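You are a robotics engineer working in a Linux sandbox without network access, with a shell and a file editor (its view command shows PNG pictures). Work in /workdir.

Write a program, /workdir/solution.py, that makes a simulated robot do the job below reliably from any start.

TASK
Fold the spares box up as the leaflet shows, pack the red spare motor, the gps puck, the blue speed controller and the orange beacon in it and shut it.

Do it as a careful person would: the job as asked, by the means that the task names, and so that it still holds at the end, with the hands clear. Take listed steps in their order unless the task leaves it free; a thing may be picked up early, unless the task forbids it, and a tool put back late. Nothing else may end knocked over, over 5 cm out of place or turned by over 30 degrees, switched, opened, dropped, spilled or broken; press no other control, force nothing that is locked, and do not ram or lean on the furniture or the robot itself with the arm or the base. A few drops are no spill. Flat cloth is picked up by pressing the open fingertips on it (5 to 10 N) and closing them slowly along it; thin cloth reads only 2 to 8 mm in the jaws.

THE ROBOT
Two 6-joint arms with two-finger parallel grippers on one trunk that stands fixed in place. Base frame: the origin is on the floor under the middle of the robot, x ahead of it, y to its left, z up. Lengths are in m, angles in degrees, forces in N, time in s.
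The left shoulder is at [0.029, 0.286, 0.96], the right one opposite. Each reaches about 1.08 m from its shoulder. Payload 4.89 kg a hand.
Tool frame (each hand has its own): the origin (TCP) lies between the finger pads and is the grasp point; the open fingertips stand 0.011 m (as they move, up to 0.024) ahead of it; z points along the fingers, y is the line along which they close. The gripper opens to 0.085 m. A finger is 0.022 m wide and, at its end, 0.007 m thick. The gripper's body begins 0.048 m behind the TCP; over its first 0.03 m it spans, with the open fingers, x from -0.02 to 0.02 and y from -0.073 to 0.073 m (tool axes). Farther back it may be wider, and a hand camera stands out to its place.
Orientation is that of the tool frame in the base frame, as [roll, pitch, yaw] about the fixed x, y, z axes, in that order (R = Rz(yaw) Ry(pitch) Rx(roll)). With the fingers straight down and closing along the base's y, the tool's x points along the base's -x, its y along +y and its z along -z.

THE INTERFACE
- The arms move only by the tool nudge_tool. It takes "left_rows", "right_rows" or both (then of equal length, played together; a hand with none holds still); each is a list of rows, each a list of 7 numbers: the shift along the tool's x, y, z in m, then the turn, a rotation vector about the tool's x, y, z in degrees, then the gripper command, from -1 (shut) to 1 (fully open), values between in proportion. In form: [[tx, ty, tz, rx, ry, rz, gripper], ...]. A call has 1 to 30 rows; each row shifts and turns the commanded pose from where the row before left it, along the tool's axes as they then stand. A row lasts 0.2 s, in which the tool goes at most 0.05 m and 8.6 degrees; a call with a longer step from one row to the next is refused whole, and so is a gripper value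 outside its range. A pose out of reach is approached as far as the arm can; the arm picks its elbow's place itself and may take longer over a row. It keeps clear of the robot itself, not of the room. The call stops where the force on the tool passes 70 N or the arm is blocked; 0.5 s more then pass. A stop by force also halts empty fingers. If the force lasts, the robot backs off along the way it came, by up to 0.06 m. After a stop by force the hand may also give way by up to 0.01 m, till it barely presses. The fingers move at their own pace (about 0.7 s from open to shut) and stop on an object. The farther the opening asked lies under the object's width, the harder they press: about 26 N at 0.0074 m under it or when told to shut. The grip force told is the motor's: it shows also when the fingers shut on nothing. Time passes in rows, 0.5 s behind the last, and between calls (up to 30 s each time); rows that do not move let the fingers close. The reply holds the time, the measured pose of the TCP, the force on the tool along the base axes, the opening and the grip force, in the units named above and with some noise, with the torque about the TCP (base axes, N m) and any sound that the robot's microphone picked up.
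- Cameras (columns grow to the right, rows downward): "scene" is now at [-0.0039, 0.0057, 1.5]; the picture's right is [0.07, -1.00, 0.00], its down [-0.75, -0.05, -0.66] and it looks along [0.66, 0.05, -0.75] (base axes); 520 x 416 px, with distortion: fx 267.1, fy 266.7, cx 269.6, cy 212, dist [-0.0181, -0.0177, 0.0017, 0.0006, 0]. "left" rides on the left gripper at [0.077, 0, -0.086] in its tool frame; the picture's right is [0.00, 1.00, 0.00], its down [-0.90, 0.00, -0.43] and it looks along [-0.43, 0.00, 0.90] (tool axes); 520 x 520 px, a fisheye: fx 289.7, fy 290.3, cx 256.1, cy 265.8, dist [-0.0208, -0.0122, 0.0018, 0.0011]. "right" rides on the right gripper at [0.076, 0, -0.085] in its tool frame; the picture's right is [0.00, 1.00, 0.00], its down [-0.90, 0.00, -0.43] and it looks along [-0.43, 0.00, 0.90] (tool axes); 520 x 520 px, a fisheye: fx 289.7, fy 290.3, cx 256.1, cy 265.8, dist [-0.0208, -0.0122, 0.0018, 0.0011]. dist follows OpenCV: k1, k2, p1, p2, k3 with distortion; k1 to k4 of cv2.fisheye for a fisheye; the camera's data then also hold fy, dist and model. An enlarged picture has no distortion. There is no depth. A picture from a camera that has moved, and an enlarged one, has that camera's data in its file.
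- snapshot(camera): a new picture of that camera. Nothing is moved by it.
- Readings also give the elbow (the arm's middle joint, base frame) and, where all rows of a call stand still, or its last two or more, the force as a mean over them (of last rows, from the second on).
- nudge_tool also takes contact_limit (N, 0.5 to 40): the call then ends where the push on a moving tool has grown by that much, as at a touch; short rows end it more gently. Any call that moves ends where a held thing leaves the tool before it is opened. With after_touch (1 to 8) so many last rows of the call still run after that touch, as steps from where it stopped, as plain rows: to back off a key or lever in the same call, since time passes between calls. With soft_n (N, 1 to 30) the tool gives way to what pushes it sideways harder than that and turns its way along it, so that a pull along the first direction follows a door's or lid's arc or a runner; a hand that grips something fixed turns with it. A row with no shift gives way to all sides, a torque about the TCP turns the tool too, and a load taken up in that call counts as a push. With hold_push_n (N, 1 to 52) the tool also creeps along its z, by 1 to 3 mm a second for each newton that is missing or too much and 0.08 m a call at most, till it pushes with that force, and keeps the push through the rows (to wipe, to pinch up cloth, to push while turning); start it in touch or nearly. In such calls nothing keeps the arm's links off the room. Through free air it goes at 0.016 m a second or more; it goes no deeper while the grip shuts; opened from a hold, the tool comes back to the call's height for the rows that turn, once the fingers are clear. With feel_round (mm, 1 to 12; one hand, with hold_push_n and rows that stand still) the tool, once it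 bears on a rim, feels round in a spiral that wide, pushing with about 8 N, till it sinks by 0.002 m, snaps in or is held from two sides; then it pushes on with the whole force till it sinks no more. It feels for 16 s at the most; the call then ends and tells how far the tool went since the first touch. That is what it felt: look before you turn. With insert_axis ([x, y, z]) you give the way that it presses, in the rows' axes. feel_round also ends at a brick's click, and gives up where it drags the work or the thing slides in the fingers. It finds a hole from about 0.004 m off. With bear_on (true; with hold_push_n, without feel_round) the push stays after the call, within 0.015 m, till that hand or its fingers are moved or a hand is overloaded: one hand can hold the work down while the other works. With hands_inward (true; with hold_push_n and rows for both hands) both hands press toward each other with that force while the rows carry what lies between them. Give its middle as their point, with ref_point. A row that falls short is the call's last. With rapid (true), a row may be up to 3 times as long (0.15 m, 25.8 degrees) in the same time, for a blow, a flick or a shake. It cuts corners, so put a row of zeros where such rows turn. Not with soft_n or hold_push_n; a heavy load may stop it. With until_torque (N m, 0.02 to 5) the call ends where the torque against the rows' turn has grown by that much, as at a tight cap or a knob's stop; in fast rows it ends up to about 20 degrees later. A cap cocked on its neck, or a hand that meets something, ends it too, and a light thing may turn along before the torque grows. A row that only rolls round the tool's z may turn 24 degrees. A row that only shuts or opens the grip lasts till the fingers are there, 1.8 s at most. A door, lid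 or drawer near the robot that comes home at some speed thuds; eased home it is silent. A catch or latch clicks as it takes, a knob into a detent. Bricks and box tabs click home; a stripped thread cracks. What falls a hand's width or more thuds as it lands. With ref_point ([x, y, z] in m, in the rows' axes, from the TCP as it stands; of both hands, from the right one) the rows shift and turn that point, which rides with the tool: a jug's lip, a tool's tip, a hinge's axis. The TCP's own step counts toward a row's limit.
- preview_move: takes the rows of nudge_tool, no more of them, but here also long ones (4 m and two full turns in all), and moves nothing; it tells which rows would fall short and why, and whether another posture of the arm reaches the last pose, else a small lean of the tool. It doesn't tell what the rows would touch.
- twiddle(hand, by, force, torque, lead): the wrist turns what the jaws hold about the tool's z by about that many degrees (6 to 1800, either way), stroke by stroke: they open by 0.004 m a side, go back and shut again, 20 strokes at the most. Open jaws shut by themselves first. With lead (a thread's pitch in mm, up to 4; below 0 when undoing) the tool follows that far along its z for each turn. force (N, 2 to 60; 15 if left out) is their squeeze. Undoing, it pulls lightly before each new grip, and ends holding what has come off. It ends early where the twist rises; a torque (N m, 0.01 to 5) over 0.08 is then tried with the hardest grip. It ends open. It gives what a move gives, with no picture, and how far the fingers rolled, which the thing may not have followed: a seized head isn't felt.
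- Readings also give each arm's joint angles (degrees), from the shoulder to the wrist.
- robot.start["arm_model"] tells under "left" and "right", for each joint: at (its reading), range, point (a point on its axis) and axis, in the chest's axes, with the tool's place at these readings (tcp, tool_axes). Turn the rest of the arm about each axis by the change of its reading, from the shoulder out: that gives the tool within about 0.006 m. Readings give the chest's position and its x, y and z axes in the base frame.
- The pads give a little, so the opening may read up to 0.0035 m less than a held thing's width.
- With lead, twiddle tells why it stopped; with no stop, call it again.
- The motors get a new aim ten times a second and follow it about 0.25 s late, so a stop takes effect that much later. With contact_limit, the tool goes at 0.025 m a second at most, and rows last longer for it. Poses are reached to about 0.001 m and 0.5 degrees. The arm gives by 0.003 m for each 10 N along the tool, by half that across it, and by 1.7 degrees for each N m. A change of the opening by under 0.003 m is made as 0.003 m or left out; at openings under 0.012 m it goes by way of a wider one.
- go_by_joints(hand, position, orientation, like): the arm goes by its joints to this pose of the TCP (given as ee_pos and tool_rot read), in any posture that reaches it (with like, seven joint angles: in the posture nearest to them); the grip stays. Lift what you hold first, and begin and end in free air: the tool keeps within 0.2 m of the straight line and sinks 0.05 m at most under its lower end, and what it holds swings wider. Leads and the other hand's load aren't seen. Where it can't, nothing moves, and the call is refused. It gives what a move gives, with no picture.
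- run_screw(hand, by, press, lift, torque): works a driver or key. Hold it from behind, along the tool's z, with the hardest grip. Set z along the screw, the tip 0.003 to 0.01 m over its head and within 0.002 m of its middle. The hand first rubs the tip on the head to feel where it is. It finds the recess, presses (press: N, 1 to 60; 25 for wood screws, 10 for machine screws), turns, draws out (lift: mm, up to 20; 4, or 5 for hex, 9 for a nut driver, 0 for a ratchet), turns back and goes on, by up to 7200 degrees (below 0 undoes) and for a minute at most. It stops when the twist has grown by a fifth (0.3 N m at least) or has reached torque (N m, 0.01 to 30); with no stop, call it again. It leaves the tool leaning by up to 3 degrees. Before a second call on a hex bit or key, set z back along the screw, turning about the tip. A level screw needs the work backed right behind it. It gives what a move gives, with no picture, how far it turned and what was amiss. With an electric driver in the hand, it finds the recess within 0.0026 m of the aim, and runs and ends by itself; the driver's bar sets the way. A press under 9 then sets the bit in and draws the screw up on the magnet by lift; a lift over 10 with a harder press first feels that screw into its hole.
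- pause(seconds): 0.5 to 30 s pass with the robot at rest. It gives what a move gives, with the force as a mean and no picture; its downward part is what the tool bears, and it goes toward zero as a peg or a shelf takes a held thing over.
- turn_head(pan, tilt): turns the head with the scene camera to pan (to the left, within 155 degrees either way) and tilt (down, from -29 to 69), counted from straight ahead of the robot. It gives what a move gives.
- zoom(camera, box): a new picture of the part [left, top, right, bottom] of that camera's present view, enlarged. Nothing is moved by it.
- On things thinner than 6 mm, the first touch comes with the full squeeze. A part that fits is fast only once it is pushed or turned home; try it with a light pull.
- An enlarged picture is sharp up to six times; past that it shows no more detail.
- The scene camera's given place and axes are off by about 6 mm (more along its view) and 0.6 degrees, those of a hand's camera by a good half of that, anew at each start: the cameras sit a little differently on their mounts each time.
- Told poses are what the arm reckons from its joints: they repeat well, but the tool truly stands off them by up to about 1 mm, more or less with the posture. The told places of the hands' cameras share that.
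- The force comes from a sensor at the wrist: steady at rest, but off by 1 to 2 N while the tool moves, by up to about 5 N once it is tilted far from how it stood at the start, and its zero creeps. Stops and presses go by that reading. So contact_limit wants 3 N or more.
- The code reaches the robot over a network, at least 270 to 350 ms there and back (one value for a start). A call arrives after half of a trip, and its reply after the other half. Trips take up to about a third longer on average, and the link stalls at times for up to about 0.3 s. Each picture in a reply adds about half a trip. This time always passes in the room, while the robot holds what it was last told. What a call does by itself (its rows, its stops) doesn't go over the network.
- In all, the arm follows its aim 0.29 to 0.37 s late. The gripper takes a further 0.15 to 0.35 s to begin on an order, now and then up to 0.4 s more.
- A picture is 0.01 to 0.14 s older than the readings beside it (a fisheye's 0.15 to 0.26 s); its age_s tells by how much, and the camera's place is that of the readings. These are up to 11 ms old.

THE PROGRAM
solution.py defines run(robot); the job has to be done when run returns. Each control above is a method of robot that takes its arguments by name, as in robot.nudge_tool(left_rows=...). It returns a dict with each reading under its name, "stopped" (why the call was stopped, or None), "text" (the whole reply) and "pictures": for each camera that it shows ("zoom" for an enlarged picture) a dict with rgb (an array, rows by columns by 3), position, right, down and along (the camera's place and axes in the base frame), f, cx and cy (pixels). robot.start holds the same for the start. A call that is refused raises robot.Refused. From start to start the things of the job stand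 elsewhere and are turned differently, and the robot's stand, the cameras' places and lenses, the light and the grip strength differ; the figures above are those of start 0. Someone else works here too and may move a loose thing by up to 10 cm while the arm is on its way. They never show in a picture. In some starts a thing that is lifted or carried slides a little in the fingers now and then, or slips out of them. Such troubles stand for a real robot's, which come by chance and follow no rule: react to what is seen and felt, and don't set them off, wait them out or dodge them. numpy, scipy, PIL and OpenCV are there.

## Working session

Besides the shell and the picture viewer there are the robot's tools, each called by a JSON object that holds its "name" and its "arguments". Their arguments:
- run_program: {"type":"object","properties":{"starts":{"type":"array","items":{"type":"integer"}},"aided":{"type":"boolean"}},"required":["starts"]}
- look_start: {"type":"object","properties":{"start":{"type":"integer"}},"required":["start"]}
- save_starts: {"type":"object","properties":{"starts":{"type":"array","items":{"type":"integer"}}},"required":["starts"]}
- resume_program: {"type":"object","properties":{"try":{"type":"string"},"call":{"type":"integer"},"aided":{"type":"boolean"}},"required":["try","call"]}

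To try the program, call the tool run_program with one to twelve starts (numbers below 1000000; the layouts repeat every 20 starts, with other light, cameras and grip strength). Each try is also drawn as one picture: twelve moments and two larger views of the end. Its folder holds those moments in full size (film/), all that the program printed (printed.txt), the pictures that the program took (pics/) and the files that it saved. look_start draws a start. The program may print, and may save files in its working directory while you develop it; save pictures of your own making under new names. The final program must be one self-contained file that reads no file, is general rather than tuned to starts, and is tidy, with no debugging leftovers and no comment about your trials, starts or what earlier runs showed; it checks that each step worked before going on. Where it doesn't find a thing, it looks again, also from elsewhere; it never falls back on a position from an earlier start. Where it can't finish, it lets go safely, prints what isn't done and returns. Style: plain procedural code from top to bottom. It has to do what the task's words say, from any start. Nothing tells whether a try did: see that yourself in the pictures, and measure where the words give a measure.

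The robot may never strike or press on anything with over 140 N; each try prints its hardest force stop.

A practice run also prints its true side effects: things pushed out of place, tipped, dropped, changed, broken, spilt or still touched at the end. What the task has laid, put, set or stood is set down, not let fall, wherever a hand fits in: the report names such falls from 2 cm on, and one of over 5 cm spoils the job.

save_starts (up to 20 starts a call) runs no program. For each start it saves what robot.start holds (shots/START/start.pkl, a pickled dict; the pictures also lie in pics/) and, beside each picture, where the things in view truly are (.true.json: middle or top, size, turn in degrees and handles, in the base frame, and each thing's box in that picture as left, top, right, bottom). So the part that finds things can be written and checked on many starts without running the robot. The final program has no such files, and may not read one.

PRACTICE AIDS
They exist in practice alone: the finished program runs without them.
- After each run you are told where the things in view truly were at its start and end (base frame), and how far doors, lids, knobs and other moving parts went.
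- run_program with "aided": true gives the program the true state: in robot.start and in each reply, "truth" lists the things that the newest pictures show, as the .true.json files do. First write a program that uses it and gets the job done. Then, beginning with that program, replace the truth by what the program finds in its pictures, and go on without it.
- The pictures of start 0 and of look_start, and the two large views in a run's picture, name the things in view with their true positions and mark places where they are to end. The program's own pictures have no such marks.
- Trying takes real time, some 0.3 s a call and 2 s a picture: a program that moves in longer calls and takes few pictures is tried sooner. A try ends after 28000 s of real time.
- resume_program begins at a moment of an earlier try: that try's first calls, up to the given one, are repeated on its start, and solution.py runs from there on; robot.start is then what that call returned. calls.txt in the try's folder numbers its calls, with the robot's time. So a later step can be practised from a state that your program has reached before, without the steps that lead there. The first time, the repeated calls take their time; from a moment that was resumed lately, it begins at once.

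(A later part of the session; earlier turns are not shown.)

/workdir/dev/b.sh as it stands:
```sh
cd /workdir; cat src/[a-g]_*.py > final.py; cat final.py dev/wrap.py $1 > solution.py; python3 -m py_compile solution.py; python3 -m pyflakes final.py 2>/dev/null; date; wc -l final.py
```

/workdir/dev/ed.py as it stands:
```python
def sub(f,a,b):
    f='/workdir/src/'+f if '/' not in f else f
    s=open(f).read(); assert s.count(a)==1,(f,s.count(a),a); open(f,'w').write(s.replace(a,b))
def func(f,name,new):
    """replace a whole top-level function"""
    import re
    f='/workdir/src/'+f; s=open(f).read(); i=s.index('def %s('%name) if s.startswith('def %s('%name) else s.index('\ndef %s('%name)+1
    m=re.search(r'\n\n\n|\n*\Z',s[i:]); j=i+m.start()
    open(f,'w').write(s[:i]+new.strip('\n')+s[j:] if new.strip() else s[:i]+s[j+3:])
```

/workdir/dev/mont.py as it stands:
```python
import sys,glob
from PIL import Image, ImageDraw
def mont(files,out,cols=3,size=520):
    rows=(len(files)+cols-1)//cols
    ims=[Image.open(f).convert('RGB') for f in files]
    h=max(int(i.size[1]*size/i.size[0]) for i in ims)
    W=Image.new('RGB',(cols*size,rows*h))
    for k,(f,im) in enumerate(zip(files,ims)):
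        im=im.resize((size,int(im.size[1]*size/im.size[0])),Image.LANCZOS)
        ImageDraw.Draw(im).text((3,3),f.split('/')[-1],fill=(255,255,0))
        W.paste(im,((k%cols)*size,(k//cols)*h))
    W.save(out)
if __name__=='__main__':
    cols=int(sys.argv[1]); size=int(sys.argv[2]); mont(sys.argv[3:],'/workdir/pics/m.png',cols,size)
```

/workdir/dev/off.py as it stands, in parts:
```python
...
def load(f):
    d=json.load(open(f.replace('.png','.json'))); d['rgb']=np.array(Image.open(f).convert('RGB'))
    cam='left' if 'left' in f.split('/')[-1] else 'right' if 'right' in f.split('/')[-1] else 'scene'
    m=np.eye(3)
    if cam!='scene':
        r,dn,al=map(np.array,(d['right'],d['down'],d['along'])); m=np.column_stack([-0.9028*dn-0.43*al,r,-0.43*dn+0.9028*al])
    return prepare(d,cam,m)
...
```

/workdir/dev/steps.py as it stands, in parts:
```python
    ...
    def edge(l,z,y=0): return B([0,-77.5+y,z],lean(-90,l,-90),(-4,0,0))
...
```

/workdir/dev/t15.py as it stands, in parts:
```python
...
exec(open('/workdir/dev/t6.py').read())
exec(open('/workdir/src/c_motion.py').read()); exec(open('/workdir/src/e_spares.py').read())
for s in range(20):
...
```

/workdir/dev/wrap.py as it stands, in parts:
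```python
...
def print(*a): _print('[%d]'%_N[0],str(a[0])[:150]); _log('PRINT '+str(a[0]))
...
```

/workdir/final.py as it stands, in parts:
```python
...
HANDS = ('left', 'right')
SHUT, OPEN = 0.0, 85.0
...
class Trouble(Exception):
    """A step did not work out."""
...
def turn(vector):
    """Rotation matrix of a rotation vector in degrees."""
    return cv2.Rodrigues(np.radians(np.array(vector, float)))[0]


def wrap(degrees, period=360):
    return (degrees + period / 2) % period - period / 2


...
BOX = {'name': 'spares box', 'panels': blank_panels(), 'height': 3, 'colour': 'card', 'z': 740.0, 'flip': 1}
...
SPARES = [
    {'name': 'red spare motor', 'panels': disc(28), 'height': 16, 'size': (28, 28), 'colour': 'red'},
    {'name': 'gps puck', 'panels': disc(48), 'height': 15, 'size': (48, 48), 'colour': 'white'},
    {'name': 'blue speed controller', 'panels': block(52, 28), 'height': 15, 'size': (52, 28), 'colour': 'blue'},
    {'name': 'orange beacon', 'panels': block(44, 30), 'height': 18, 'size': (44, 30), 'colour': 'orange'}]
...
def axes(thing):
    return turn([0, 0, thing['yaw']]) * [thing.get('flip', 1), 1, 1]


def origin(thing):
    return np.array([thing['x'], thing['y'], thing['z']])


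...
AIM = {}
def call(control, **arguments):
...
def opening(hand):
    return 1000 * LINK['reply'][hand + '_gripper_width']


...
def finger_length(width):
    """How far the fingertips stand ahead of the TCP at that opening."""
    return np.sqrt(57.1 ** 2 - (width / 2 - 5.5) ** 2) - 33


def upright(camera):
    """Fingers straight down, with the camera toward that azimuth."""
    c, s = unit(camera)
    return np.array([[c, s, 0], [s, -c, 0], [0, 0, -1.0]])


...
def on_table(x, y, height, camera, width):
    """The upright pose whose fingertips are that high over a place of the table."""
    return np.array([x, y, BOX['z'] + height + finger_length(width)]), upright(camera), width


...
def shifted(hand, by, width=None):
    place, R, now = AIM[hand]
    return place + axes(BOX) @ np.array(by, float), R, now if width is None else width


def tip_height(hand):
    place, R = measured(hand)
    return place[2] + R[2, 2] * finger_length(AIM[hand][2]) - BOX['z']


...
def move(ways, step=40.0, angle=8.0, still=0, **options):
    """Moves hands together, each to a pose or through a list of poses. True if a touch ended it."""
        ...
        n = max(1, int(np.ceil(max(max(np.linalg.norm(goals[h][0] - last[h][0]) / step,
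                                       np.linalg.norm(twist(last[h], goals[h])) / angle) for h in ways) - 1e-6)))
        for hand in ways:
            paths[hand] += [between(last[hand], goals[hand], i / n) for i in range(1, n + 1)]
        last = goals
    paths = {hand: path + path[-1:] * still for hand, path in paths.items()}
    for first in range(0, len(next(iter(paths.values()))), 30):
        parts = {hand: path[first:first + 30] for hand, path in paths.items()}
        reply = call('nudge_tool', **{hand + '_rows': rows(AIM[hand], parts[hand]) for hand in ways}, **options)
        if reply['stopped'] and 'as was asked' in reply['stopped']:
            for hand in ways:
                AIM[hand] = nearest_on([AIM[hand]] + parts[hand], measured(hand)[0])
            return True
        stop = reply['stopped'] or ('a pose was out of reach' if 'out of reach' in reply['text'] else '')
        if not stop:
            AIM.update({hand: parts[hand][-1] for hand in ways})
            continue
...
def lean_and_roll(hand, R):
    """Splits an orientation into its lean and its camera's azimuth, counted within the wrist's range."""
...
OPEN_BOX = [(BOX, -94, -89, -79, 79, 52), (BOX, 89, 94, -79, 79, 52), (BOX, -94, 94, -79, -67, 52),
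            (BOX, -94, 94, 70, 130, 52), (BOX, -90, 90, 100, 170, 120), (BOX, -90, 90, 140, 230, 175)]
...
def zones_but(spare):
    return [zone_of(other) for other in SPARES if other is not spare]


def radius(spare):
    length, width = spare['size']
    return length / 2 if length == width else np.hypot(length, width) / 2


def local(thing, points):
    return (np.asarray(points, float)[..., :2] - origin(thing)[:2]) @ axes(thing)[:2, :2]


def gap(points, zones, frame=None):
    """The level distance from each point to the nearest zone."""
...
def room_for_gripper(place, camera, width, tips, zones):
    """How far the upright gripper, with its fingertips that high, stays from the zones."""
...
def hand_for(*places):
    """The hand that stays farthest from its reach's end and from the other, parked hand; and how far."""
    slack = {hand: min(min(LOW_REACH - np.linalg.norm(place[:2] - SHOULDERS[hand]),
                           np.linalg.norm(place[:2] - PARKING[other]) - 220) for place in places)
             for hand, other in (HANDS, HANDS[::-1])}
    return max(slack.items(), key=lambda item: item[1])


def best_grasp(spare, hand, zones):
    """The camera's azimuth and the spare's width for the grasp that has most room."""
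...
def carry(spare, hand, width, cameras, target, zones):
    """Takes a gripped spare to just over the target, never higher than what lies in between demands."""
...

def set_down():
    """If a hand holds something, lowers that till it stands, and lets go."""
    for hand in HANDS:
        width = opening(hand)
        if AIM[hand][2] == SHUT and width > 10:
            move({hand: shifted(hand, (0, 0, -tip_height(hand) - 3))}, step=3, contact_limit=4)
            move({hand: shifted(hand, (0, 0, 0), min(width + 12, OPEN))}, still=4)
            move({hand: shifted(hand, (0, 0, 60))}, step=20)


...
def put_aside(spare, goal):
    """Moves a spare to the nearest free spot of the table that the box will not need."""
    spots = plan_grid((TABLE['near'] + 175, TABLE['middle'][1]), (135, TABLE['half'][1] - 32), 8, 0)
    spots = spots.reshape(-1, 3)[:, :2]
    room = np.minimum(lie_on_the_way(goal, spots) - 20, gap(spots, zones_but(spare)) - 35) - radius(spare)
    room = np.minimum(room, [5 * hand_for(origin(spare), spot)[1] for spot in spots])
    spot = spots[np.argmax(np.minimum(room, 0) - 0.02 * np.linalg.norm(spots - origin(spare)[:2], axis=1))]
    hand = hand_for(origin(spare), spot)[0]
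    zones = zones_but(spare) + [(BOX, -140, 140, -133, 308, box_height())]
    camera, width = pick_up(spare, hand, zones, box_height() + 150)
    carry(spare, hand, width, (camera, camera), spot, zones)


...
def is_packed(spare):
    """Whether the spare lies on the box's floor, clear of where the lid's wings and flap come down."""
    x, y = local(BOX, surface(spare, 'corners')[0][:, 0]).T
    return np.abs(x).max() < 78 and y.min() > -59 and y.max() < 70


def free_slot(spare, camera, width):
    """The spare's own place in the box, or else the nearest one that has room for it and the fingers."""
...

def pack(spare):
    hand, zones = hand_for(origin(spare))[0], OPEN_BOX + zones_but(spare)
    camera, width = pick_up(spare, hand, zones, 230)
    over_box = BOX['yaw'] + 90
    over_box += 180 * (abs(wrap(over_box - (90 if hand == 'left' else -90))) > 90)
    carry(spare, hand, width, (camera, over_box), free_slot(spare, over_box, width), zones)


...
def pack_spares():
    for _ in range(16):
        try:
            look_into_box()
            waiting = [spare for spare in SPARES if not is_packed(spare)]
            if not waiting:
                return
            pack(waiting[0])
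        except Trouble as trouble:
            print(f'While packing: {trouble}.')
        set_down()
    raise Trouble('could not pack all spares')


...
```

```bash
cd /workdir; A=runs/049_start206/pics; B=runs/049_start200/pics; C=runs/049_start219/pics; python3 dev/mont.py 6 300 $A/236_zoom.png $A/237_left.png $A/263_zoom.png $A/264_left.png $A/283_zoom.png $A/284_left.png $A/288_zoom.png $A/310_zoom.png $A/311_left.png $A/312_right.png $A/341_zoom.png $A/342_left.png $B/105_zoom.png $B/106_left.png $B/107_right.png $B/132_zoom.png $B/133_left.png $B/134_right.png $C/106_zoom.png $C/107_left.png $C/108_right.png $C/133_zoom.png $C/134_left.png $C/135_right.png; awk '$1>212 && $1<300' runs/049_start206/calls.txt | sed 's/nudge_tool/n/' | tr '\n' ';'
```

```text
213 434.1 s n;214 435.7 s n;215 437.5 s n;216 439.1 s n;217 440.7 s n;218 442.3 s n;219 445.1 s n;220 447.4 s n;221 449.4 s n;222 454.0 s n;223 454.4 s zoom;224 454.9 s snapshot;225 455.6 s snapshot;226 458.0 s n;227 458.4 s zoom;228 459.7 s n;229 461.8 s n;230 464.2 s n;231 465.9 s n;232 466.3 s zoom;233 467.7 s n;234 469.8 s n;235 472.3 s n;236 474.3 s n;237 474.7 s zoom;238 476.1 s n;239 478.2 s n;240 480.6 s n;241 483.3 s n;242 483.6 s zoom;243 484.1 s snapshot;244 484.8 s snapshot;245 488.9 s n;246 489.2 s zoom;247 491.4 s n;248 493.8 s n;249 495.4 s n;250 497.1 s n;251 500.2 s n;252 502.9 s n;253 505.3 s n;254 507.9 s n;255 509.6 s n;256 511.6 s n;257 513.4 s n;258 515.2 s n;259 516.8 s n;260 518.4 s n;261 520.0 s n;262 521.5 s n;263 523.6 s n;264 530.9 s n;265 533.0 s n;266 537.6 s n;267 537.9 s zoom;268 538.5 s snapshot;269 539.0 s snapshot;270 543.4 s n;271 543.7 s zoom;272 545.5 s n;273 545.9 s zoom;274 546.5 s zoom;275 550.3 s n;276 550.7 s zoom;277 552.8 s n;278 555.2 s n;279 556.8 s n;280 558.5 s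 n;281 561.5 s n;282 564.2 s n;283 566.0 s n;284 567.9 s n;285 569.9 s n;286 571.7 s n;287 573.4 s n;288 575.6 s n;289 577.8 s n;290 579.3 s n;291 580.9 s n;292 583.0 s n;293 585.4 s n;294 587.4 s n;295 592.2 s n;296 592.6 s zoom;297 593.1 s snapshot;298 593.7 s snapshot;299 596.1 s n;
```

View /workdir/pics/m.png

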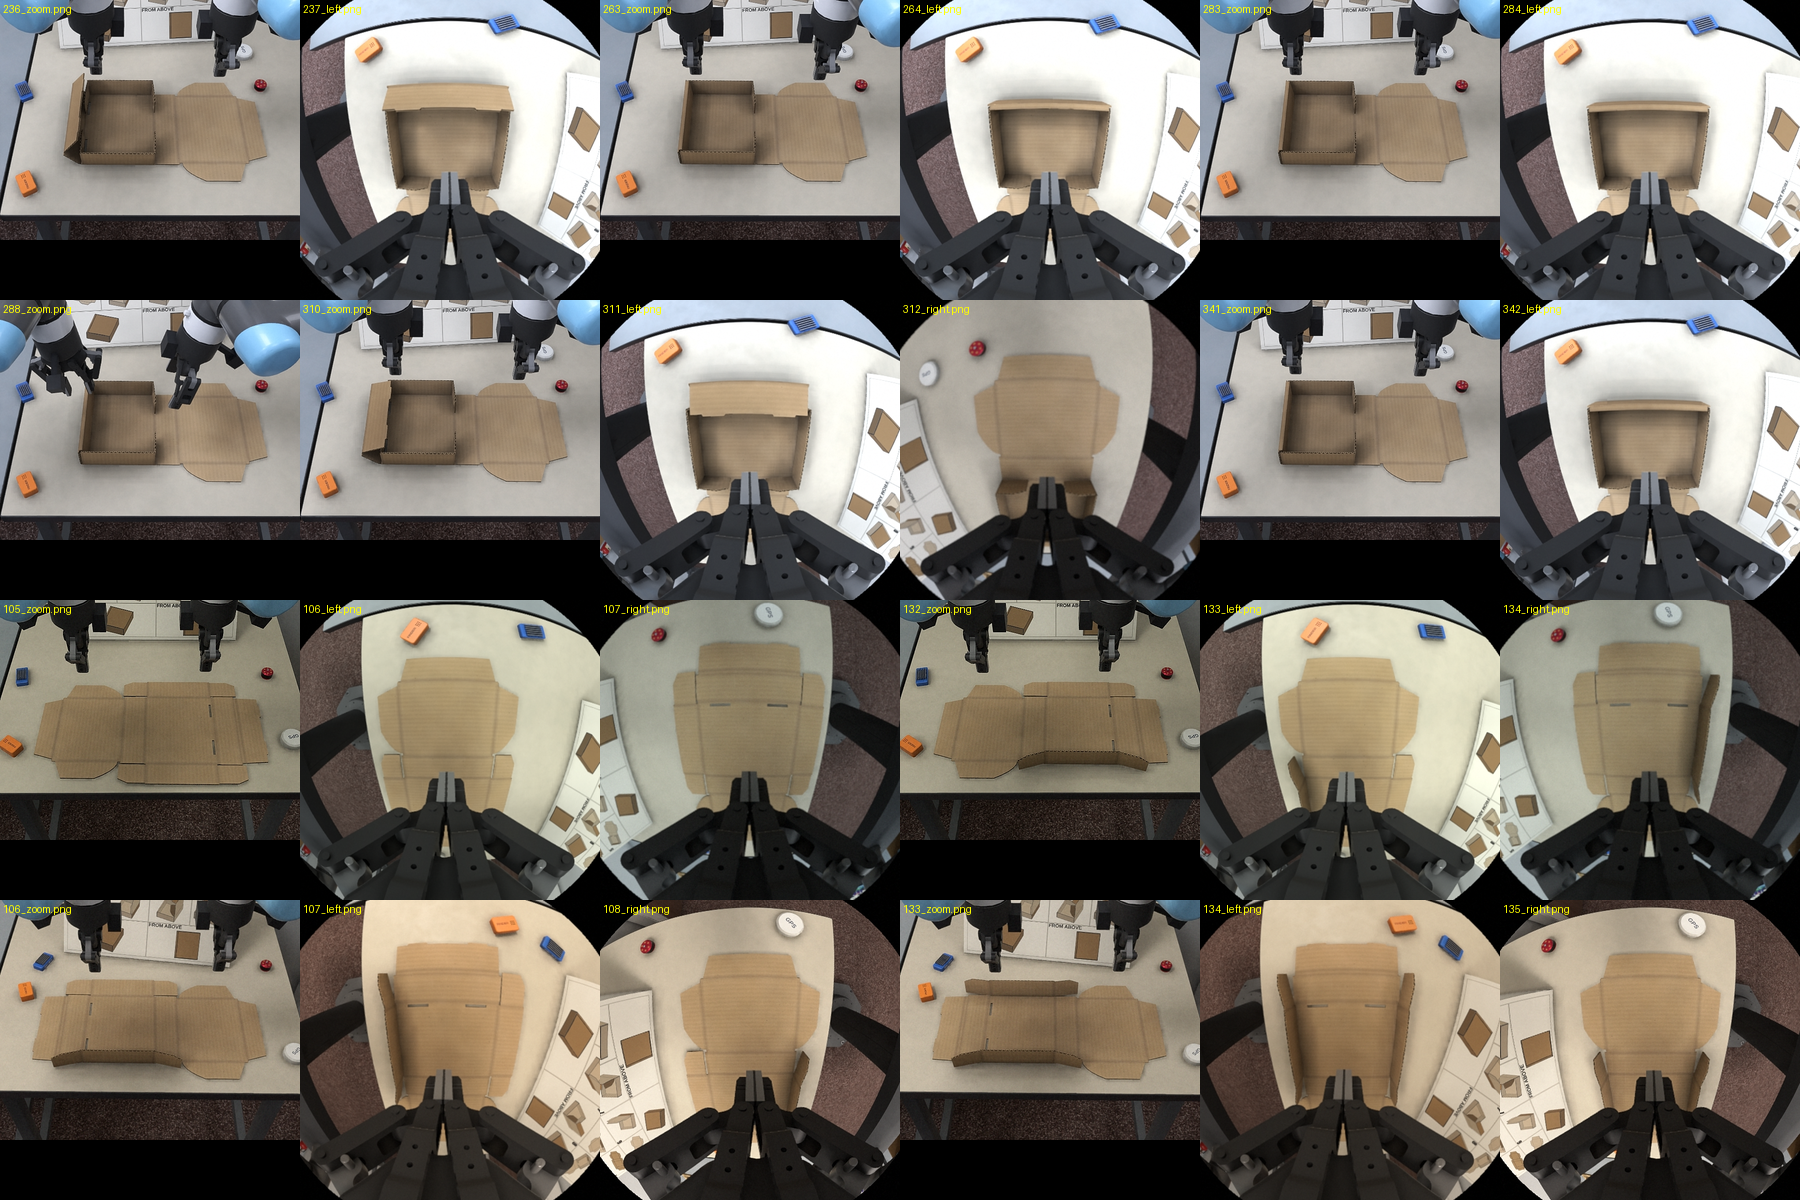

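```bash
cd /workdir; cat > /tmp/c.py <<'E'
exec(open('/workdir/final.py').read())
def case(box,flip,name,pos,yaw,others,row):
    BOX.update(x=box[0],y=box[1],yaw=box[2],flip=flip)
    for s,p in zip(SPARES,others): s.update(x=p[0],y=p[1],z=740.,yaw=0.)
    s=[s for s in SPARES if s['colour']==name][0]; s.update(x=pos[0],y=pos[1],yaw=yaw)
    hand=hand_for(origin(s))[0]; zones=OPEN_BOX+zones_but(s); cam,w=best_grasp(s,hand,zones)
    AIM[hand]=on_table(s['x'],s['y'],3,cam,w)
    out=[]
    def call_(c,**a):
        p,R,_=AIM[hand]
        for r in a[hand+'_rows']:
            p=p+R@(1000*np.array(r[:3])); R=R@turn(r[3:6]); out.append(p)
        return {'stopped':None,'text':''}
    globals()['call']=call_; globals()['opening']=lambda h:w
    ob=BOX['yaw']+90; ob+=180*(abs(wrap(ob-(90 if hand=='left' else -90)))>90)
    carry(s,hand,w,(cam,ob),free_slot(s,ob,w),zones)
    print(name,hand,len(out),'rows; slip row',row)
    print(' '.join('%d:(%.0f,%.0f,%.0f)'%(i+1,*local(BOX,p),p[2]-740-finger_length(w)) for i,p in enumerate(out)))
case((572,-62,0),-1,'red',(729,-283),0,[(0,0),(532,-303),(825,250),(528,295)],10)
case((576,39,180),1,'blue',(525,279),13,[(540,0),(600,0),(0,0),(698,242)],6)
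case((529,59,180),1,'white',(581,-299),0,[(490,30),(0,0),(661,300),(711,162)],12)
E
python3 /tmp/c.py
```

```text
red right 21 rows; slip row 10
1:(-157,-221,20) 2:(-146,-206,20) 3:(-134,-191,20) 4:(-123,-176,20) 5:(-111,-161,20) 6:(-100,-146,20) 7:(-88,-131,32) 8:(-82,-123,53) 9:(-77,-116,74) 10:(-65,-101,74) 11:(-54,-85,74) 12:(-42,-70,74) 13:(-31,-55,74) 14:(-19,-40,74) 15:(-14,-33,53) 16:(-8,-25,32) 17:(4,-10,20) 18:(15,5,20) 19:(27,20,32) 20:(38,35,32) 21:(38,35,21)
blue left 17 rows; slip row 6
1:(51,-240,20) 2:(50,-223,20) 3:(49,-207,20) 4:(48,-190,20) 5:(47,-174,20) 6:(46,-157,20) 7:(45,-141,20) 8:(45,-132,47) 9:(44,-124,74) 10:(43,-108,74) 11:(42,-91,74) 12:(41,-75,74) 13:(40,-58,74) 14:(39,-42,74) 15:(38,-25,74) 16:(38,-25,48) 17:(38,-25,21)
white right 29 rows; slip row 12
1:(-52,358,20) 2:(-51,339,20) 3:(-50,334,44) 4:(-50,329,68) 5:(-50,324,92) 6:(-49,319,116) 7:(-48,310,137) 8:(-48,300,158) 9:(-47,290,179) 10:(-46,281,200) 11:(-45,261,200) 12:(-44,242,200) 13:(-42,223,200) 14:(-41,203,200) 15:(-39,184,200) 16:(-38,164,200) 17:(-36,145,200) 18:(-35,126,200) 19:(-34,106,200) 20:(-33,100,180) 21:(-33,94,160) 22:(-32,87,140) 23:(-31,68,140) 24:(-30,58,116) 25:(-29,48,92) 26:(-28,29,92) 27:(-28,29,68) 28:(-28,29,45) 29:(-28,29,21)
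```

```bash
cd /workdir; python3 - <<'E'
import json,glob
for s in range(20):
    fs=glob.glob('shots/%d/pics/*.true.json'%s)+glob.glob('shots/%d/*.true.json'%s)
    seen={}
    for f in fs:
        T=json.load(open(f)); T=T.get('things',T) if isinstance(T,dict) else T
        for t in T: seen[t['name']]=t
    t=seen.get('box leaflet')
    print(s,{k:v for k,v in t.items() if k not in('box','name')} if t else None)
E
grep -h "TABLE\|GOAL" runs/044_start*/log.txt | cut -c1-200 | sed 's/np.float64//g' | head -30; cat src/b_vision.py | sed -n '/^def find_spare/,/^def [a-z_]*(.*$/p'
```

```text
0 None
1 None
2 None
3 None
4 {'centre': [0.898, -0.114, 0.873], 'size': [0.42, 0.193, 0.265], 'yaw': -90.0, 'tilt': 0, 'foot_top_z': [0.74, 1.005]}
5 {'centre': [0.861, 0.118, 0.873], 'size': [0.42, 0.193, 0.265], 'yaw': -93.0, 'tilt': 0, 'foot_top_z': [0.74, 1.005]}
6 {'centre': [0.858, -0.014, 0.873], 'size': [0.42, 0.193, 0.265], 'yaw': -86.0, 'tilt': 0, 'foot_top_z': [0.74, 1.005]}
7 {'centre': [0.828, -0.039, 0.873], 'size': [0.42, 0.193, 0.265], 'yaw': -103.0, 'tilt': 0, 'foot_top_z': [0.74, 1.005]}
8 None
9 {'centre': [0.844, -0.089, 0.873], 'size': [0.42, 0.193, 0.265], 'yaw': -97.0, 'tilt': 0, 'foot_top_z': [0.74, 1.005]}
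10 None
11 None
12 {'centre': [0.878, -0.114, 0.873], 'size': [0.42, 0.193, 0.265], 'yaw': -87.0, 'tilt': 0, 'foot_top_z': [0.74, 1.005]}
13 {'centre': [0.812, -0.006, 0.873], 'size': [0.42, 0.193, 0.265], 'yaw': -79.0, 'tilt': 0, 'foot_top_z': [0.74, 1.005]}
14 {'centre': [0.868, -0.02, 0.873], 'size': [0.42, 0.193, 0.265], 'yaw': -89.0, 'tilt': 0, 'foot_top_z': [0.74, 1.005]}
15 None
16 None
17 None
18 {'centre': [0.832, -0.084, 0.873], 'size': [0.42, 0.193, 0.265], 'yaw': -77.0, 'tilt': 0, 'foot_top_z': [0.74, 1.005]}
19 None
[17 31] TABLE {'middle': array([632.,  -6.]), 'half': array([220., 358.]), 'near': (412.0), 'right': (-364.0), 'left': (352.0)}
[19 33] GOAL 570 -60 ['blue', 'orange']
[17 29] TABLE {'middle': array([632.,   0.]), 'half': array([220., 348.]), 'near': (412.0), 'right': (-348.0), 'left': (348.0)}
[19 31] GOAL 570 -53 []
[17 28] TABLE {'middle': array([580.,  50.]), 'half': array([220., 350.]), 'near': (360.0), 'right': (-300.0), 'left': (400.0)}
[19 30] GOAL 518 65 []
[17 29] TABLE {'middle': array([632.,  -2.]), 'half': array([220., 350.]), 'near': (412.0), 'right': (-352.0), 'left': (348.0)}
[19 32] GOAL 570 40 ['white']
[17 29] TABLE {'middle': array([580., -50.]), 'half': array([220., 350.]), 'near': (360.0), 'right': (-400.0), 'left': (300.0)}
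[19 32] GOAL 518 50 []
[17 31] TABLE {'middle': array([532.,   2.]), 'half': array([220., 350.]), 'near': (312.0), 'right': (-348.0), 'left': (352.0)}
[19 33] GOAL 505 62 []
[17 30] TABLE {'middle': array([528., -98.]), 'half': array([220., 350.]), 'near': (308.0), 'right': (-448.0), 'left': (252.0)}
[19 32] GOAL 505 35 ['red', 'orange']
[17 29] TABLE {'middle': array([532.,   0.]), 'half': array([220., 348.]), 'near': (312.0), 'right': (-348.0), 'left': (348.0)}
[19 31] GOAL 505 52 ['white']
[17 30] TABLE {'middle': array([532.,   0.]), 'half': array([220., 352.]), 'near': (312.0), 'right': (-352.0), 'left': (352.0)}
[19 32] GOAL 505 -25 ['blue', 'orange']
[17 29] TABLE {'middle': array([632.,   0.]), 'half': array([220., 348.]), 'near': (412.0), 'right': (-348.0), 'left': (348.0)}
[19 31] GOAL 570 92 ['red', 'blue']
[17 29] TABLE {'middle': array([580.,  -2.]), 'half': array([220., 350.]), 'near': (360.0), 'right': (-352.0), 'left': (348.0)}
[19 31] GOAL 518 60 ['white', 'orange']
[17 30] TABLE {'middle': array([ 532., -100.]), 'half': array([220., 348.]), 'near': (312.0), 'right': (-448.0), 'left': (248.0)}
[19 32] GOAL 505 30 ['red', 'blue', 'orange']
def find_spare(spare, pictures, middle, half):
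    """Looks for a spare in that region of the table, in the picture that shows it best; True if it is there."""
    is_round = spare['size'][0] == spare['size'][1]
    guesses = [dict(spare, x=middle[0], y=middle[1], yaw=0.0) for _ in pictures]
    scores = [search(guess, picture, middle, half, [0] if is_round else range(0, 180, 10), 2)
              for guess, picture in zip(guesses, pictures)]
    best = int(np.argmax(scores))
    if scores[best] < (0.4 if spare['colour'] == 'white' else 0.25):
        return False
    fit(guesses[best], [pictures[best]], {'x': 5, 'y': 5, **({} if is_round else {'yaw': 6})}, reaches=(6, 4, 3))
    spare.update(guesses[best])
    return True
```

```bash
cd /workdir; cat src/b_vision.py
```

```text
# ---------------------------------------------------------------- pictures

# How each camera sits off its told place: a shift and a rotation vector.
MOUNTS = {name: np.zeros(6) for name in ('scene', 'left', 'right')}


def prepare(picture, camera, mount=np.eye(3)):
    """Adds to a picture its log colour ratios and the axes in which its camera is mounted."""
    log = np.log(cv2.GaussianBlur(np.asarray(picture['rgb'], np.float32), (0, 0), 0.6) + 6)
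    return dict(picture, camera=camera, mount=mount,
                hue=np.dstack([log[..., 0] - log[..., 1], log[..., 1] - log[..., 2], log[..., 1]]))


def eye(picture):
    shift, tilt = MOUNTS[picture['camera']].reshape(2, 3) @ picture['mount'].T
    told = np.column_stack([picture['right'], picture['down'], picture['along']])
    return 1000 * np.array(picture['position']) + shift, turn(tilt) @ told


def project(picture, points):
    position, R = eye(picture)
    x, y, z = np.moveaxis((points - position) @ R, -1, 0)
    k = picture.get('dist')
    if picture.get('model') == 'fisheye':
        r = np.hypot(x, y) + 1e-9
        t = np.minimum(np.arctan2(r, z), 1.3)
        s = t * (1 + k[0] * t ** 2 + k[1] * t ** 4 + k[2] * t ** 6 + k[3] * t ** 8) / r
        u, v = x * s, y * s
    else:
        u, v = x / np.maximum(z, 1), y / np.maximum(z, 1)
        if k is not None:
            r2 = np.minimum(u * u + v * v, 2)
            s = 1 + k[0] * r2 + k[1] * r2 ** 2 + k[4] * r2 ** 3
            u, v = (u * s + 2 * k[2] * u * v + k[3] * (r2 + 2 * u * u),
                    v * s + k[2] * (r2 + 2 * v * v) + 2 * k[3] * u * v)
    return np.stack([picture['f'] * u + picture['cx'], picture.get('fy', picture['f']) * v + picture['cy']], -1)


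def sample(image, uv):
    uv = np.asarray(uv, np.float32)
    return cv2.remap(image, uv[..., 0], uv[..., 1], cv2.INTER_LINEAR, borderValue=0)


def plan_grid(middle, half, step, z):
    """A level grid of points; its rows run along the base's x and its columns along y."""
    a, b = (np.arange(-round(h / step), round(h / step) + 1) * step for h in half)
    x, y = np.meshgrid(middle[0] + a, middle[1] + b, indexing='ij')
    return np.dstack([x, y, np.full(x.shape, z)])


def table_colour(picture):
    """The table's colour. Until the box's place is known, that is the least brown of the common colours there."""
    uv = project(picture, plan_grid(TABLE['middle'], TABLE['half'], 4, BOX['z']))
    seen = sample(picture['hue'], uv).reshape(-1, 3)
    if picture['camera'] != 'scene':
        seen = seen[sample(cv2.dilate(silhouette(BOX, picture), np.ones((9, 9))), uv).ravel() == 0]
    seen = seen[seen[:, 2] >= np.percentile(seen[:, 2], 99) - 0.8]
    levels = np.arange(-0.3, 0.9, 0.01)
    near = np.abs((seen[:, 0] + seen[:, 1])[:, None] - levels) < 0.04
    counts = near.sum(0)
    if picture['camera'] == 'scene':
        counts *= levels < levels[np.argmax(counts > 0.25 * counts.max())] + 0.15
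    return np.median(seen[near[:, np.argmax(counts)]], 0).astype(np.float32)


def against_table(picture):
    """The picture's colours less the table's. The exposure of a hand's camera changes from view to view."""
    if 'table' not in picture:
        known = picture['camera'] == 'scene' and 'colour' in TABLE
        picture['table'] = TABLE['colour'] if known else table_colour(picture)
        TABLE.setdefault('colour', picture['table'])
    return picture['hue'] - picture['table']


def tone(picture, colour):
    """From 0 to 1, how much each pixel is of that colour; and which pixels are fit to tell."""
    if colour not in picture:
        red, yellow, light = np.moveaxis(against_table(picture), -1, 0)
        warmth = red + yellow
        floor = -1.1 if colour in ('card', 'white') else -9
        valid = cv2.morphologyEx(light, cv2.MORPH_CLOSE, np.ones((5, 5))) > floor
        if colour == 'card':
            value = warmth / 0.3
            valid &= (warmth < 0.9) & (warmth > -0.25)
        elif colour == 'white':
            value = np.minimum(-warmth / 0.1, (warmth + 0.3) / 0.05)
        elif colour == 'red':
            value = np.minimum((red - 0.15) / 0.3, (red - yellow - 0.1) / 0.3)
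        elif colour == 'orange':
            value = np.minimum((warmth - 0.45) / 0.35, (yellow - 0.2) / 0.2)
        else:
            value = (-warmth - 0.22) / 0.25
        valid &= picture['hue'][..., 2] > 2.3
        picture[colour] = np.clip(value, 0, 1).astype(np.float32), valid.astype(np.float32)
    return picture[colour]


def cut_edges(picture):
    """From 0 to 1, how sharply the brightness changes on the card, as it does along a standing edge."""
    light = picture['hue'][..., 2]
    slope = np.hypot(cv2.Sobel(light, cv2.CV_32F, 1, 0), cv2.Sobel(light, cv2.CV_32F, 0, 1))
    card = cv2.erode(np.uint8((light > 3) & (cv2.blur(tone(picture, 'card')[0], (5, 5)) > 0.5)), np.ones((5, 5)))
    return cv2.GaussianBlur(np.clip(slope / 0.8, 0, 1) * card, (0, 0), 1.5)


def silhouette(thing, picture, scale=1):
    mask = np.zeros(np.array(picture['hue'].shape[:2]) * scale, np.uint8)
    for points in surface(thing, 'corners'):
        ring = np.concatenate([points + (np.roll(points, 1, 0) - points) * t for t in (0, 0.25, 0.5, 0.75)])
        uv = (project(picture, ring.reshape(-1, 3)) + 0.5) * scale - 0.5
        hull = cv2.convexHull(np.round(np.clip(uv, -4000, 4000) * 16).astype(np.int32))
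        cv2.fillConvexPoly(mask, hull, 1, shift=4)
    return mask


def outline_matches(thing, picture, reach):
    """Rim points on the thing's outline, their outward normals and the edges seen within reach of them."""
    points = np.concatenate(surface(thing, 'rim'))
    uv = project(picture, points)
    step = project(picture, np.concatenate(surface(thing, 'rim', 1))[:, 0]) - uv[:, 0]
    normal = step[:, ::-1] * [1, -1] / (np.linalg.norm(step, axis=1, keepdims=True) + 1e-9)
    index = np.tile(np.arange(len(uv)), 2)
    normal = np.concatenate([normal, -normal])
    face = np.argmax(np.einsum('nfk,nk->nf', uv[index], normal), 1)
    at = uv[index, face]
    covered = sample(silhouette(thing, picture, 3),
                     (at[:, None] + normal[:, None] * np.array([-1.2, 1.2, 3, 5])[:, None] + 0.5) * 3 - 0.5)
    keep = (covered[:, 0] > 0) & (covered[:, 1:].max(1) == 0)
    index, face, at, normal = index[keep], face[keep], at[keep], normal[keep]
    if not len(index):
        return index, face, normal, at, 0
    pixels = reach * picture['f'] / np.linalg.norm(origin(thing) - eye(picture)[0])
    offsets = np.arange(-np.ceil(pixels) - 3, np.ceil(pixels) + 3.1, 0.5)
    line = at[:, None] + normal[:, None] * offsets[:, None]
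    value, valid = tone(picture, thing['colour'])
    across = (normal[:, ::-1] * [1, -1])[:, None]
    profile = sum(sample(value, line + s * across) for s in (-1.5, 0, 1.5)) / 3
    fit_to_tell = cv2.erode(sample(valid, line), np.ones((1, 13))) > 0.99
    kernel = np.array([[0.3, 0.6, 0.9, 1, 0.9, 0.5, 0, -0.5, -0.9, -1, -0.9, -0.6, -0.3]]) / 4.2
    fall = (cv2.filter2D(profile, -1, kernel) * fit_to_tell)[:, 5:-5]
    peak = np.argmax(fall[:, 1:-1], 1) + 1
    before, best, after = (fall[np.arange(len(peak)), peak + k] for k in (-1, 0, 1))
    found = (best > 0.4) & (best >= np.maximum(before, after)) & (np.minimum(before, after) > 0)
    offset = offsets[peak + 5] + 0.25 * (before - after) / np.minimum(before + after - 2 * best, -1e-6)
    visible = fit_to_tell[:, len(offsets) // 2].sum()
    return index[found], face[found], normal[found], (at + normal * offset[:, None])[found], visible


def fit(thing, pictures, free, cameras=False, reaches=(12, 6, 3, 2)):
    """Shifts the free values (name: expected spread) till the outline meets the pictures.

    Returns how many outline points agree, and which share of the visible ones they are.
    """
    slots = [(thing, name, spread) for name, spread in free.items()]
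    for p in pictures:
        p['blur'] = 0.0
        slots.append((p, 'blur', 0.3 if thing is BOX else 1.0))
    if cameras:
        for name in sorted({p['camera'] for p in pictures}):
            size = 1.0 if name == 'scene' else 0.5
            slots += [(MOUNTS[name], k, size * s) for k, s in enumerate((6, 6, 6, 0.5, 0.5, 0.5))]
    spread = np.array([s for _, _, s in slots], float)
    prior = np.array([holder[key] for holder, key, _ in slots], float)

    def misses(values):
        for (holder, key, _), v in zip(slots, values):
            holder[key] = v
        points = np.concatenate(surface(thing, 'rim'))
        return np.concatenate([((project(p, points[index, face]) - seen) * normal).sum(1) + p['blur']
                               for p, (index, face, normal, seen, _) in zip(pictures, matches)])

    values = prior.copy()
    for reach in reaches:
        matches = [outline_matches(thing, p, reach) for p in pictures]
        miss = misses(values)
        if len(miss) < 8:
            return 0, 0.0
        slope = np.column_stack([(misses(values + d) - miss) * 100 for d in np.diag(spread / 100)])
        off, change = (values - prior) / spread, np.zeros(len(slots))
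        for width in np.geomspace(reach, reach / 3, 4):
            weight = 0.5 / (1 + ((miss + slope @ change) / width) ** 2)
            change = np.linalg.solve(slope.T @ (slope * weight[:, None]) + np.eye(len(slots)),
                                     -slope.T @ (weight * miss) - off)
        values = values + change * spread
        miss = misses(values)
    agree = int((np.abs(miss) < 1.5).sum())
    return agree, agree / max(1, sum(m[4] for m in matches))


def search(thing, picture, middle, half, yaws, step):
    """Sets the thing where its shape best fits the picture's colours; returns how well (0 to 1)."""
    z = thing['z'] + thing['height'] * 0.7
    radius = max(np.abs(p[..., :2] - origin(thing)[:2]).max() for p in surface(thing, 'corners')) * 1.25 + 20
    radius = step * round(radius / step)
    grid = plan_grid(middle, np.array(half) + radius, step, z)
    value, valid = tone(picture, thing['colour'])
    seen = sample(value * valid, project(picture, grid))
    position = eye(picture)[0]
    best = (-1, None, None)
    for yaw in yaws:
        shape = np.zeros([round(2 * radius / step) + 1] * 2, np.uint8)
        for points in surface(dict(thing, yaw=yaw), 'corners'):
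            points = points.reshape(-1, 3) - position
            flat = points[:, :2] * (z - position[2]) / points[:, 2:] + position[:2] - origin(thing)[:2]
            cv2.fillConvexPoly(shape, cv2.convexHull(np.round((flat[:, ::-1] + radius) / step * 16).astype(np.int32)),
                               1, shift=4)
        band = np.ones([2 * round((20 if thing is BOX else 8) / step) + 1] * 2)
        ring = cv2.dilate(shape, band) - shape
        inside = shape - cv2.erode(shape, band) * 0.8 if thing is BOX else shape
        score = cv2.matchTemplate(seen, np.float32(inside / inside.sum() - ring / ring.sum()), cv2.TM_CCORR)
        i, j = np.unravel_index(np.argmax(score), score.shape)
        if score[i, j] > best[0]:
            best = (score[i, j], grid[i + shape.shape[0] // 2, j + shape.shape[0] // 2], yaw)
    thing['x'], thing['y'], thing['yaw'] = best[1][0], best[1][1], float(best[2])
    return best[0]


def find_table(picture):
    """Finds the near edge and the side edges of the table that the box lies on."""
    grid = plan_grid(TABLE['middle'], (400, 560), 4, BOX['z'])
    uv = project(picture, grid)
    red, yellow, light = np.moveaxis(against_table(picture), -1, 0)
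    bare = sample(np.uint8((np.abs(red + yellow) < 0.11) & (light > -0.6)), uv)
    card = sample(silhouette(BOX, picture), uv)
    joined = cv2.morphologyEx(bare, cv2.MORPH_OPEN, np.ones((3, 3))) | cv2.dilate(card, np.ones((5, 5)))
    labels = cv2.connectedComponents(joined)[1]
    top = (labels == np.bincount(labels[card > 0]).argmax()) & (bare > 0)
    first = int(np.percentile(top[:, top.sum(0) > 10].argmax(0), 25))
    band = top[first + 5:first + 75]
    near = grid[first, 0, 0]
    right = grid[0, int(np.percentile(band.argmax(1), 40)), 1]
    left = grid[0, -1 - int(np.percentile(band[:, ::-1].argmax(1), 40)), 1]
    TABLE.update(near=near, right=right, left=left, middle=np.array([near + 220, (left + right) / 2]),
                 half=np.array([220, (left - right) / 2]))


def find_spare(spare, pictures, middle, half):
    """Looks for a spare in that region of the table, in the picture that shows it best; True if it is there."""
    is_round = spare['size'][0] == spare['size'][1]
    guesses = [dict(spare, x=middle[0], y=middle[1], yaw=0.0) for _ in pictures]
    scores = [search(guess, picture, middle, half, [0] if is_round else range(0, 180, 10), 2)
              for guess, picture in zip(guesses, pictures)]
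    best = int(np.argmax(scores))
    if scores[best] < (0.4 if spare['colour'] == 'white' else 0.25):
        return False
    fit(guesses[best], [pictures[best]], {'x': 5, 'y': 5, **({} if is_round else {'yaw': 6})}, reaches=(6, 4, 3))
    spare.update(guesses[best])
    return True
```

```bash
cd /workdir; cat > /tmp/e.py <<'E'
import sys; sys.path.insert(0,'dev'); from ed import *
func('src/e_spares.py','carry','''def carry(spare, hand, width, cameras, corners, zones):
    """Takes a gripped spare by way of the corners to just over the last one, never higher than need be."""
    route = np.array([origin(spare)[:2], *corners])
    covered = np.append(0, np.cumsum(np.linalg.norm(np.diff(route, axis=0), axis=1)))
    first, last = (lean_and_roll(hand, upright(camera))[3] for camera in cameras)
    stops = []
    for t in np.linspace(0, 1, int(max(covered[-1] / 20, abs(last - first) / 8)) + 2):
        place = np.array([np.interp(t * covered[-1], covered, values) for values in route.T])
        camera, height = first + (last - first) * t, 0
        while min(room_for_gripper(place, camera, width, height, zones),
                  gap(place, [z for z in zones if z[5] > height]) - radius(spare)) < 5:
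            height += 6
        stops.append((*place, height + 20, camera))
    way = [on_table(x, y, max(stop[2] for stop in stops[max(0, k - 1):k + 2]), camera, width)
           for k, (x, y, _, camera) in enumerate(stops)] + [on_table(*route[-1], 21, last, width)]
    spare['astray'] = True
    move({hand: [(place, R, SHUT) for place, R, _ in way]}, step=30, angle=8.5)
    if opening(hand) < 10:
        raise Trouble(f'the {spare["name"]} has slipped from the fingers')
    spare['astray'] = False
''')
func('src/e_spares.py','set_down','''def is_holding(hand):
    """Whether shut fingers stay apart; those that have just lost their hold need a moment to close."""
    if AIM[hand][2] > SHUT or opening(hand) <= 10:
        return False
    call('pause', seconds=1)
    return opening(hand) > 10


def set_down():
    """If a hand holds something, lowers that till it stands, and lets go."""
    for hand in filter(is_holding, HANDS):
        width = opening(hand)
        try:
            move({hand: shifted(hand, (0, 0, -tip_height(hand) - 3))}, step=3, contact_limit=4)
        except Trouble as trouble:
            print(f'While setting down: {trouble}.')
        move({hand: shifted(hand, (0, 0, 0), min(width + 12, OPEN))}, still=4)
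        move({hand: shifted(hand, (0, 0, 60))}, step=20)
''')
sub('src/e_spares.py','carry(spare, hand, width, (camera, camera), spot, zones)','carry(spare, hand, width, (camera, camera), [spot], zones)')
sub('src/g_main.py' if 'def pack(' in open('src/g_main.py').read() else 'src/f_fold.py','''def pack(spare):''','''def round_the_lid(spare):
    """The corners of a way to the tray that leads past the lid, where it can on the side away from the table's edge."""
    x, y = local(BOX, origin(spare))
    side, lane = 1 if x > 0 and y < 265 else -1, 130
    corners = [(side * lane, max(y - max(side * x - lane, 0), 45), 0), (side * lane, 45, 0)] if y > 90 else []
    return [(origin(BOX) + axes(BOX) @ corner)[:2] for corner in corners]


def pack(spare):''')
sub('src/g_main.py','carry(spare, hand, width, (camera, over_box), free_slot(spare, over_box, width), zones)','carry(spare, hand, width, (camera, over_box), round_the_lid(spare) + [free_slot(spare, over_box, width)], zones)')
sub('src/g_main.py',"waiting = [spare for spare in SPARES if not is_packed(spare)]","waiting = [spare for spare in SPARES if spare.pop('astray', False) or not is_packed(spare)]")
E
cat dev/ed.py; python3 /tmp/e.py; sh dev/b.sh; diff dev/final_v2.py final.py; awk 'length>120' final.py
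sed -i 's/free_slot(s,ob,w),zones)/round_the_lid(s)+[free_slot(s,ob,w)],zones)/' /tmp/c.py; cat >> /tmp/c.py <<'E'
case((511,57,180),1,'red',(389,-318),0,[(0,0),(617,-285),(422,277),(578,277)],0)
case((576,39,180),1,'red',(810,-299),0,[(0,0),(742,-265),(422,277),(578,277)],0)
case((576,96,180),1,'red',(450,-107),0,[(0,0),(742,-265),(422,277),(578,277)],0)
E
python3 /tmp/c.py
```

```text
def sub(f,a,b):
    f='/workdir/src/'+f if '/' not in f else f
    s=open(f).read(); assert s.count(a)==1,(f,s.count(a),a); open(f,'w').write(s.replace(a,b))
def func(f,name,new):
    """replace a whole top-level function"""
    import re
    f='/workdir/src/'+f; s=open(f).read(); i=s.index('def %s('%name) if s.startswith('def %s('%name) else s.index('\ndef %s('%name)+1
    m=re.search(r'\n\n\n|\n*\Z',s[i:]); j=i+m.start()
    open(f,'w').write(s[:i]+new.strip('\n')+s[j:] if new.strip() else s[:i]+s[j+3:])
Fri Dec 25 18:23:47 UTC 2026
1386 final.pyTraceback (most recent call last):
  File "/tmp/e.py", line 2, in <module>
    func('src/e_spares.py','carry','''def carry(spare, hand, width, cameras, corners, zones):
    ~~~~^^^^^^^^^^^^^^^^^^^^^^^^^^^^^^^^^^^^^^^^^^^^^^^^^^^^^^^^^^^^^^^^^^^^^^^^^^^^^^^^^^^^^
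        """Takes a gripped spare by way of the corners to just over the last one, never higher than need be."""
        ^^^^^^^^^^^^^^^^^^^^^^^^^^^^^^^^^^^^^^^^^^^^^^^^^^^^^^^^^^^^^^^^^^^^^^^^^^^^^^^^^^^^^^^^^^^^^^^^^^^^^^^
    ...<17 lines>...
        spare['astray'] = False
        ^^^^^^^^^^^^^^^^^^^^^^^
    ''')
    ^^^^
  File "/workdir/dev/ed.py", line 7, in func
    f='/workdir/src/'+f; s=open(f).read(); i=s.index('def %s('%name) if s.startswith('def %s('%name) else s.index('\ndef %s('%name)+1
                           ~~~~^^^
FileNotFoundError: [Errno 2] No such file or directory: '/workdir/src/src/e_spares.py'
Traceback (most recent call last):
  File "/tmp/c.py", line 19, in <module>
    case((572,-62,0),-1,'red',(729,-283),0,[(0,0),(532,-303),(825,250),(528,295)],10)
    ~~~~^^^^^^^^^^^^^^^^^^^^^^^^^^^^^^^^^^^^^^^^^^^^^^^^^^^^^^^^^^^^^^^^^^^^^^^^^^^^^
  File "/tmp/c.py", line 16, in case
    carry(s,hand,w,(cam,ob),round_the_lid(s)+[free_slot(s,ob,w)],zones)
                            ^^^^^^^^^^^^^
NameError: name 'round_the_lid' is not defined
```

```bash
cd /workdir; sed -i "s#func('src/#func('#" /tmp/e.py; python3 /tmp/e.py; sh dev/b.sh; diff dev/final_v2.py final.py | grep -c '^[<>]'; awk 'length>120' final.py; python3 /tmp/c.py
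```

```text
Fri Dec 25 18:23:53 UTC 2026
1408 final.py
48
red right 21 rows; slip row 10
1:(-157,-221,20) 2:(-146,-206,20) 3:(-134,-191,20) 4:(-123,-176,20) 5:(-111,-161,20) 6:(-100,-146,20) 7:(-88,-131,32) 8:(-82,-123,53) 9:(-77,-116,74) 10:(-65,-101,74) 11:(-54,-85,74) 12:(-42,-70,74) 13:(-31,-55,74) 14:(-19,-40,74) 15:(-14,-33,53) 16:(-8,-25,32) 17:(4,-10,20) 18:(15,5,20) 19:(27,20,32) 20:(38,35,32) 21:(38,35,21)
blue left 17 rows; slip row 6
1:(51,-240,20) 2:(50,-223,20) 3:(49,-207,20) 4:(48,-190,20) 5:(47,-174,20) 6:(46,-157,20) 7:(45,-141,20) 8:(45,-132,47) 9:(44,-124,74) 10:(43,-108,74) 11:(42,-91,74) 12:(41,-75,74) 13:(40,-58,74) 14:(39,-42,74) 15:(38,-25,74) 16:(38,-25,48) 17:(38,-25,21)
white right 34 rows; slip row 12
1:(-52,358,20) 2:(-72,358,20) 3:(-92,358,20) 4:(-111,358,20) 5:(-130,357,20) 6:(-130,337,20) 7:(-130,332,44) 8:(-130,327,68) 9:(-130,322,92) 10:(-130,317,116) 11:(-130,298,116) 12:(-130,288,137) 13:(-130,278,158) 14:(-130,258,158) 15:(-130,238,158) 16:(-130,219,158) 17:(-130,199,158) 18:(-130,179,158) 19:(-130,159,158) 20:(-130,139,158) 21:(-130,120,140) 22:(-130,100,140) 23:(-130,90,119) 24:(-130,80,98) 25:(-130,60,92) 26:(-126,44,92) 27:(-106,41,92) 28:(-87,38,92) 29:(-67,35,92) 30:(-48,32,92) 31:(-28,29,92) 32:(-28,29,68) 33:(-28,29,45) 34:(-28,29,21)
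red right 48 rows; slip row 0
1:(122,375,20) 2:(102,375,20) 3:(83,375,20) 4:(63,375,20) 5:(43,375,20) 6:(23,375,20) 7:(4,375,20) 8:(-16,375,20) 9:(-36,375,20) 10:(-46,375,32) 11:(-56,375,44) 12:(-75,375,44) 13:(-95,375,44) 14:(-115,375,44) 15:(-130,370,44) 16:(-130,351,44) 17:(-130,331,44) 18:(-130,324,68) 19:(-130,318,92) 20:(-130,311,116) 21:(-130,291,116) 22:(-130,281,137) 23:(-130,272,158) 24:(-130,252,158) 25:(-130,232,158) 26:(-130,212,158) 27:(-130,193,158) 28:(-130,173,158) 29:(-130,153,158) 30:(-130,133,158) 31:(-130,127,138) 32:(-130,120,118) 33:(-130,114,98) 34:(-130,94,98) 35:(-130,74,92) 36:(-130,54,92) 37:(-120,44,92) 38:(-100,43,92) 39:(-80,42,92) 40:(-61,41,92) 41:(-41,40,92) 42:(-21,39,92) 43:(-1,37,92) 44:(18,36,92) 45:(38,35,92) 46:(38,35,68) 47:(38,35,45) 48:(38,35,21)
red right 36 rows; slip row 0
1:(-234,338,20) 2:(-227,331,32) 3:(-220,324,44) 4:(-207,311,44) 5:(-193,297,44) 6:(-179,283,44) 7:(-165,269,44) 8:(-161,265,68) 9:(-156,260,92) 10:(-152,256,116) 11:(-138,242,116) 12:(-130,226,116) 13:(-130,216,137) 14:(-130,206,158) 15:(-130,187,158) 16:(-130,168,158) 17:(-130,148,158) 18:(-130,142,138) 19:(-130,135,118) 20:(-130,129,98) 21:(-130,109,98) 22:(-130,90,98) 23:(-130,71,92) 24:(-130,51,92) 25:(-117,44,92) 26:(-98,43,92) 27:(-78,42,92) 28:(-59,41,92) 29:(-39,40,92) 30:(-20,38,92) 31:(-1,37,92) 32:(19,36,92) 33:(38,35,92) 34:(38,35,68) 35:(38,35,45) 36:(38,35,21)
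red right 24 rows; slip row 0
1:(126,203,29) 2:(126,203,55) 3:(126,203,81) 4:(126,203,106) 5:(126,203,132) 6:(126,203,158) 7:(130,187,158) 8:(130,168,158) 9:(130,148,158) 10:(130,129,158) 11:(130,109,158) 12:(130,99,137) 13:(130,90,116) 14:(130,70,98) 15:(130,60,86) 16:(130,50,74) 17:(116,43,92) 18:(96,41,92) 19:(77,39,92) 20:(57,37,92) 21:(38,35,92) 22:(38,35,68) 23:(38,35,45) 24:(38,35,21)
```

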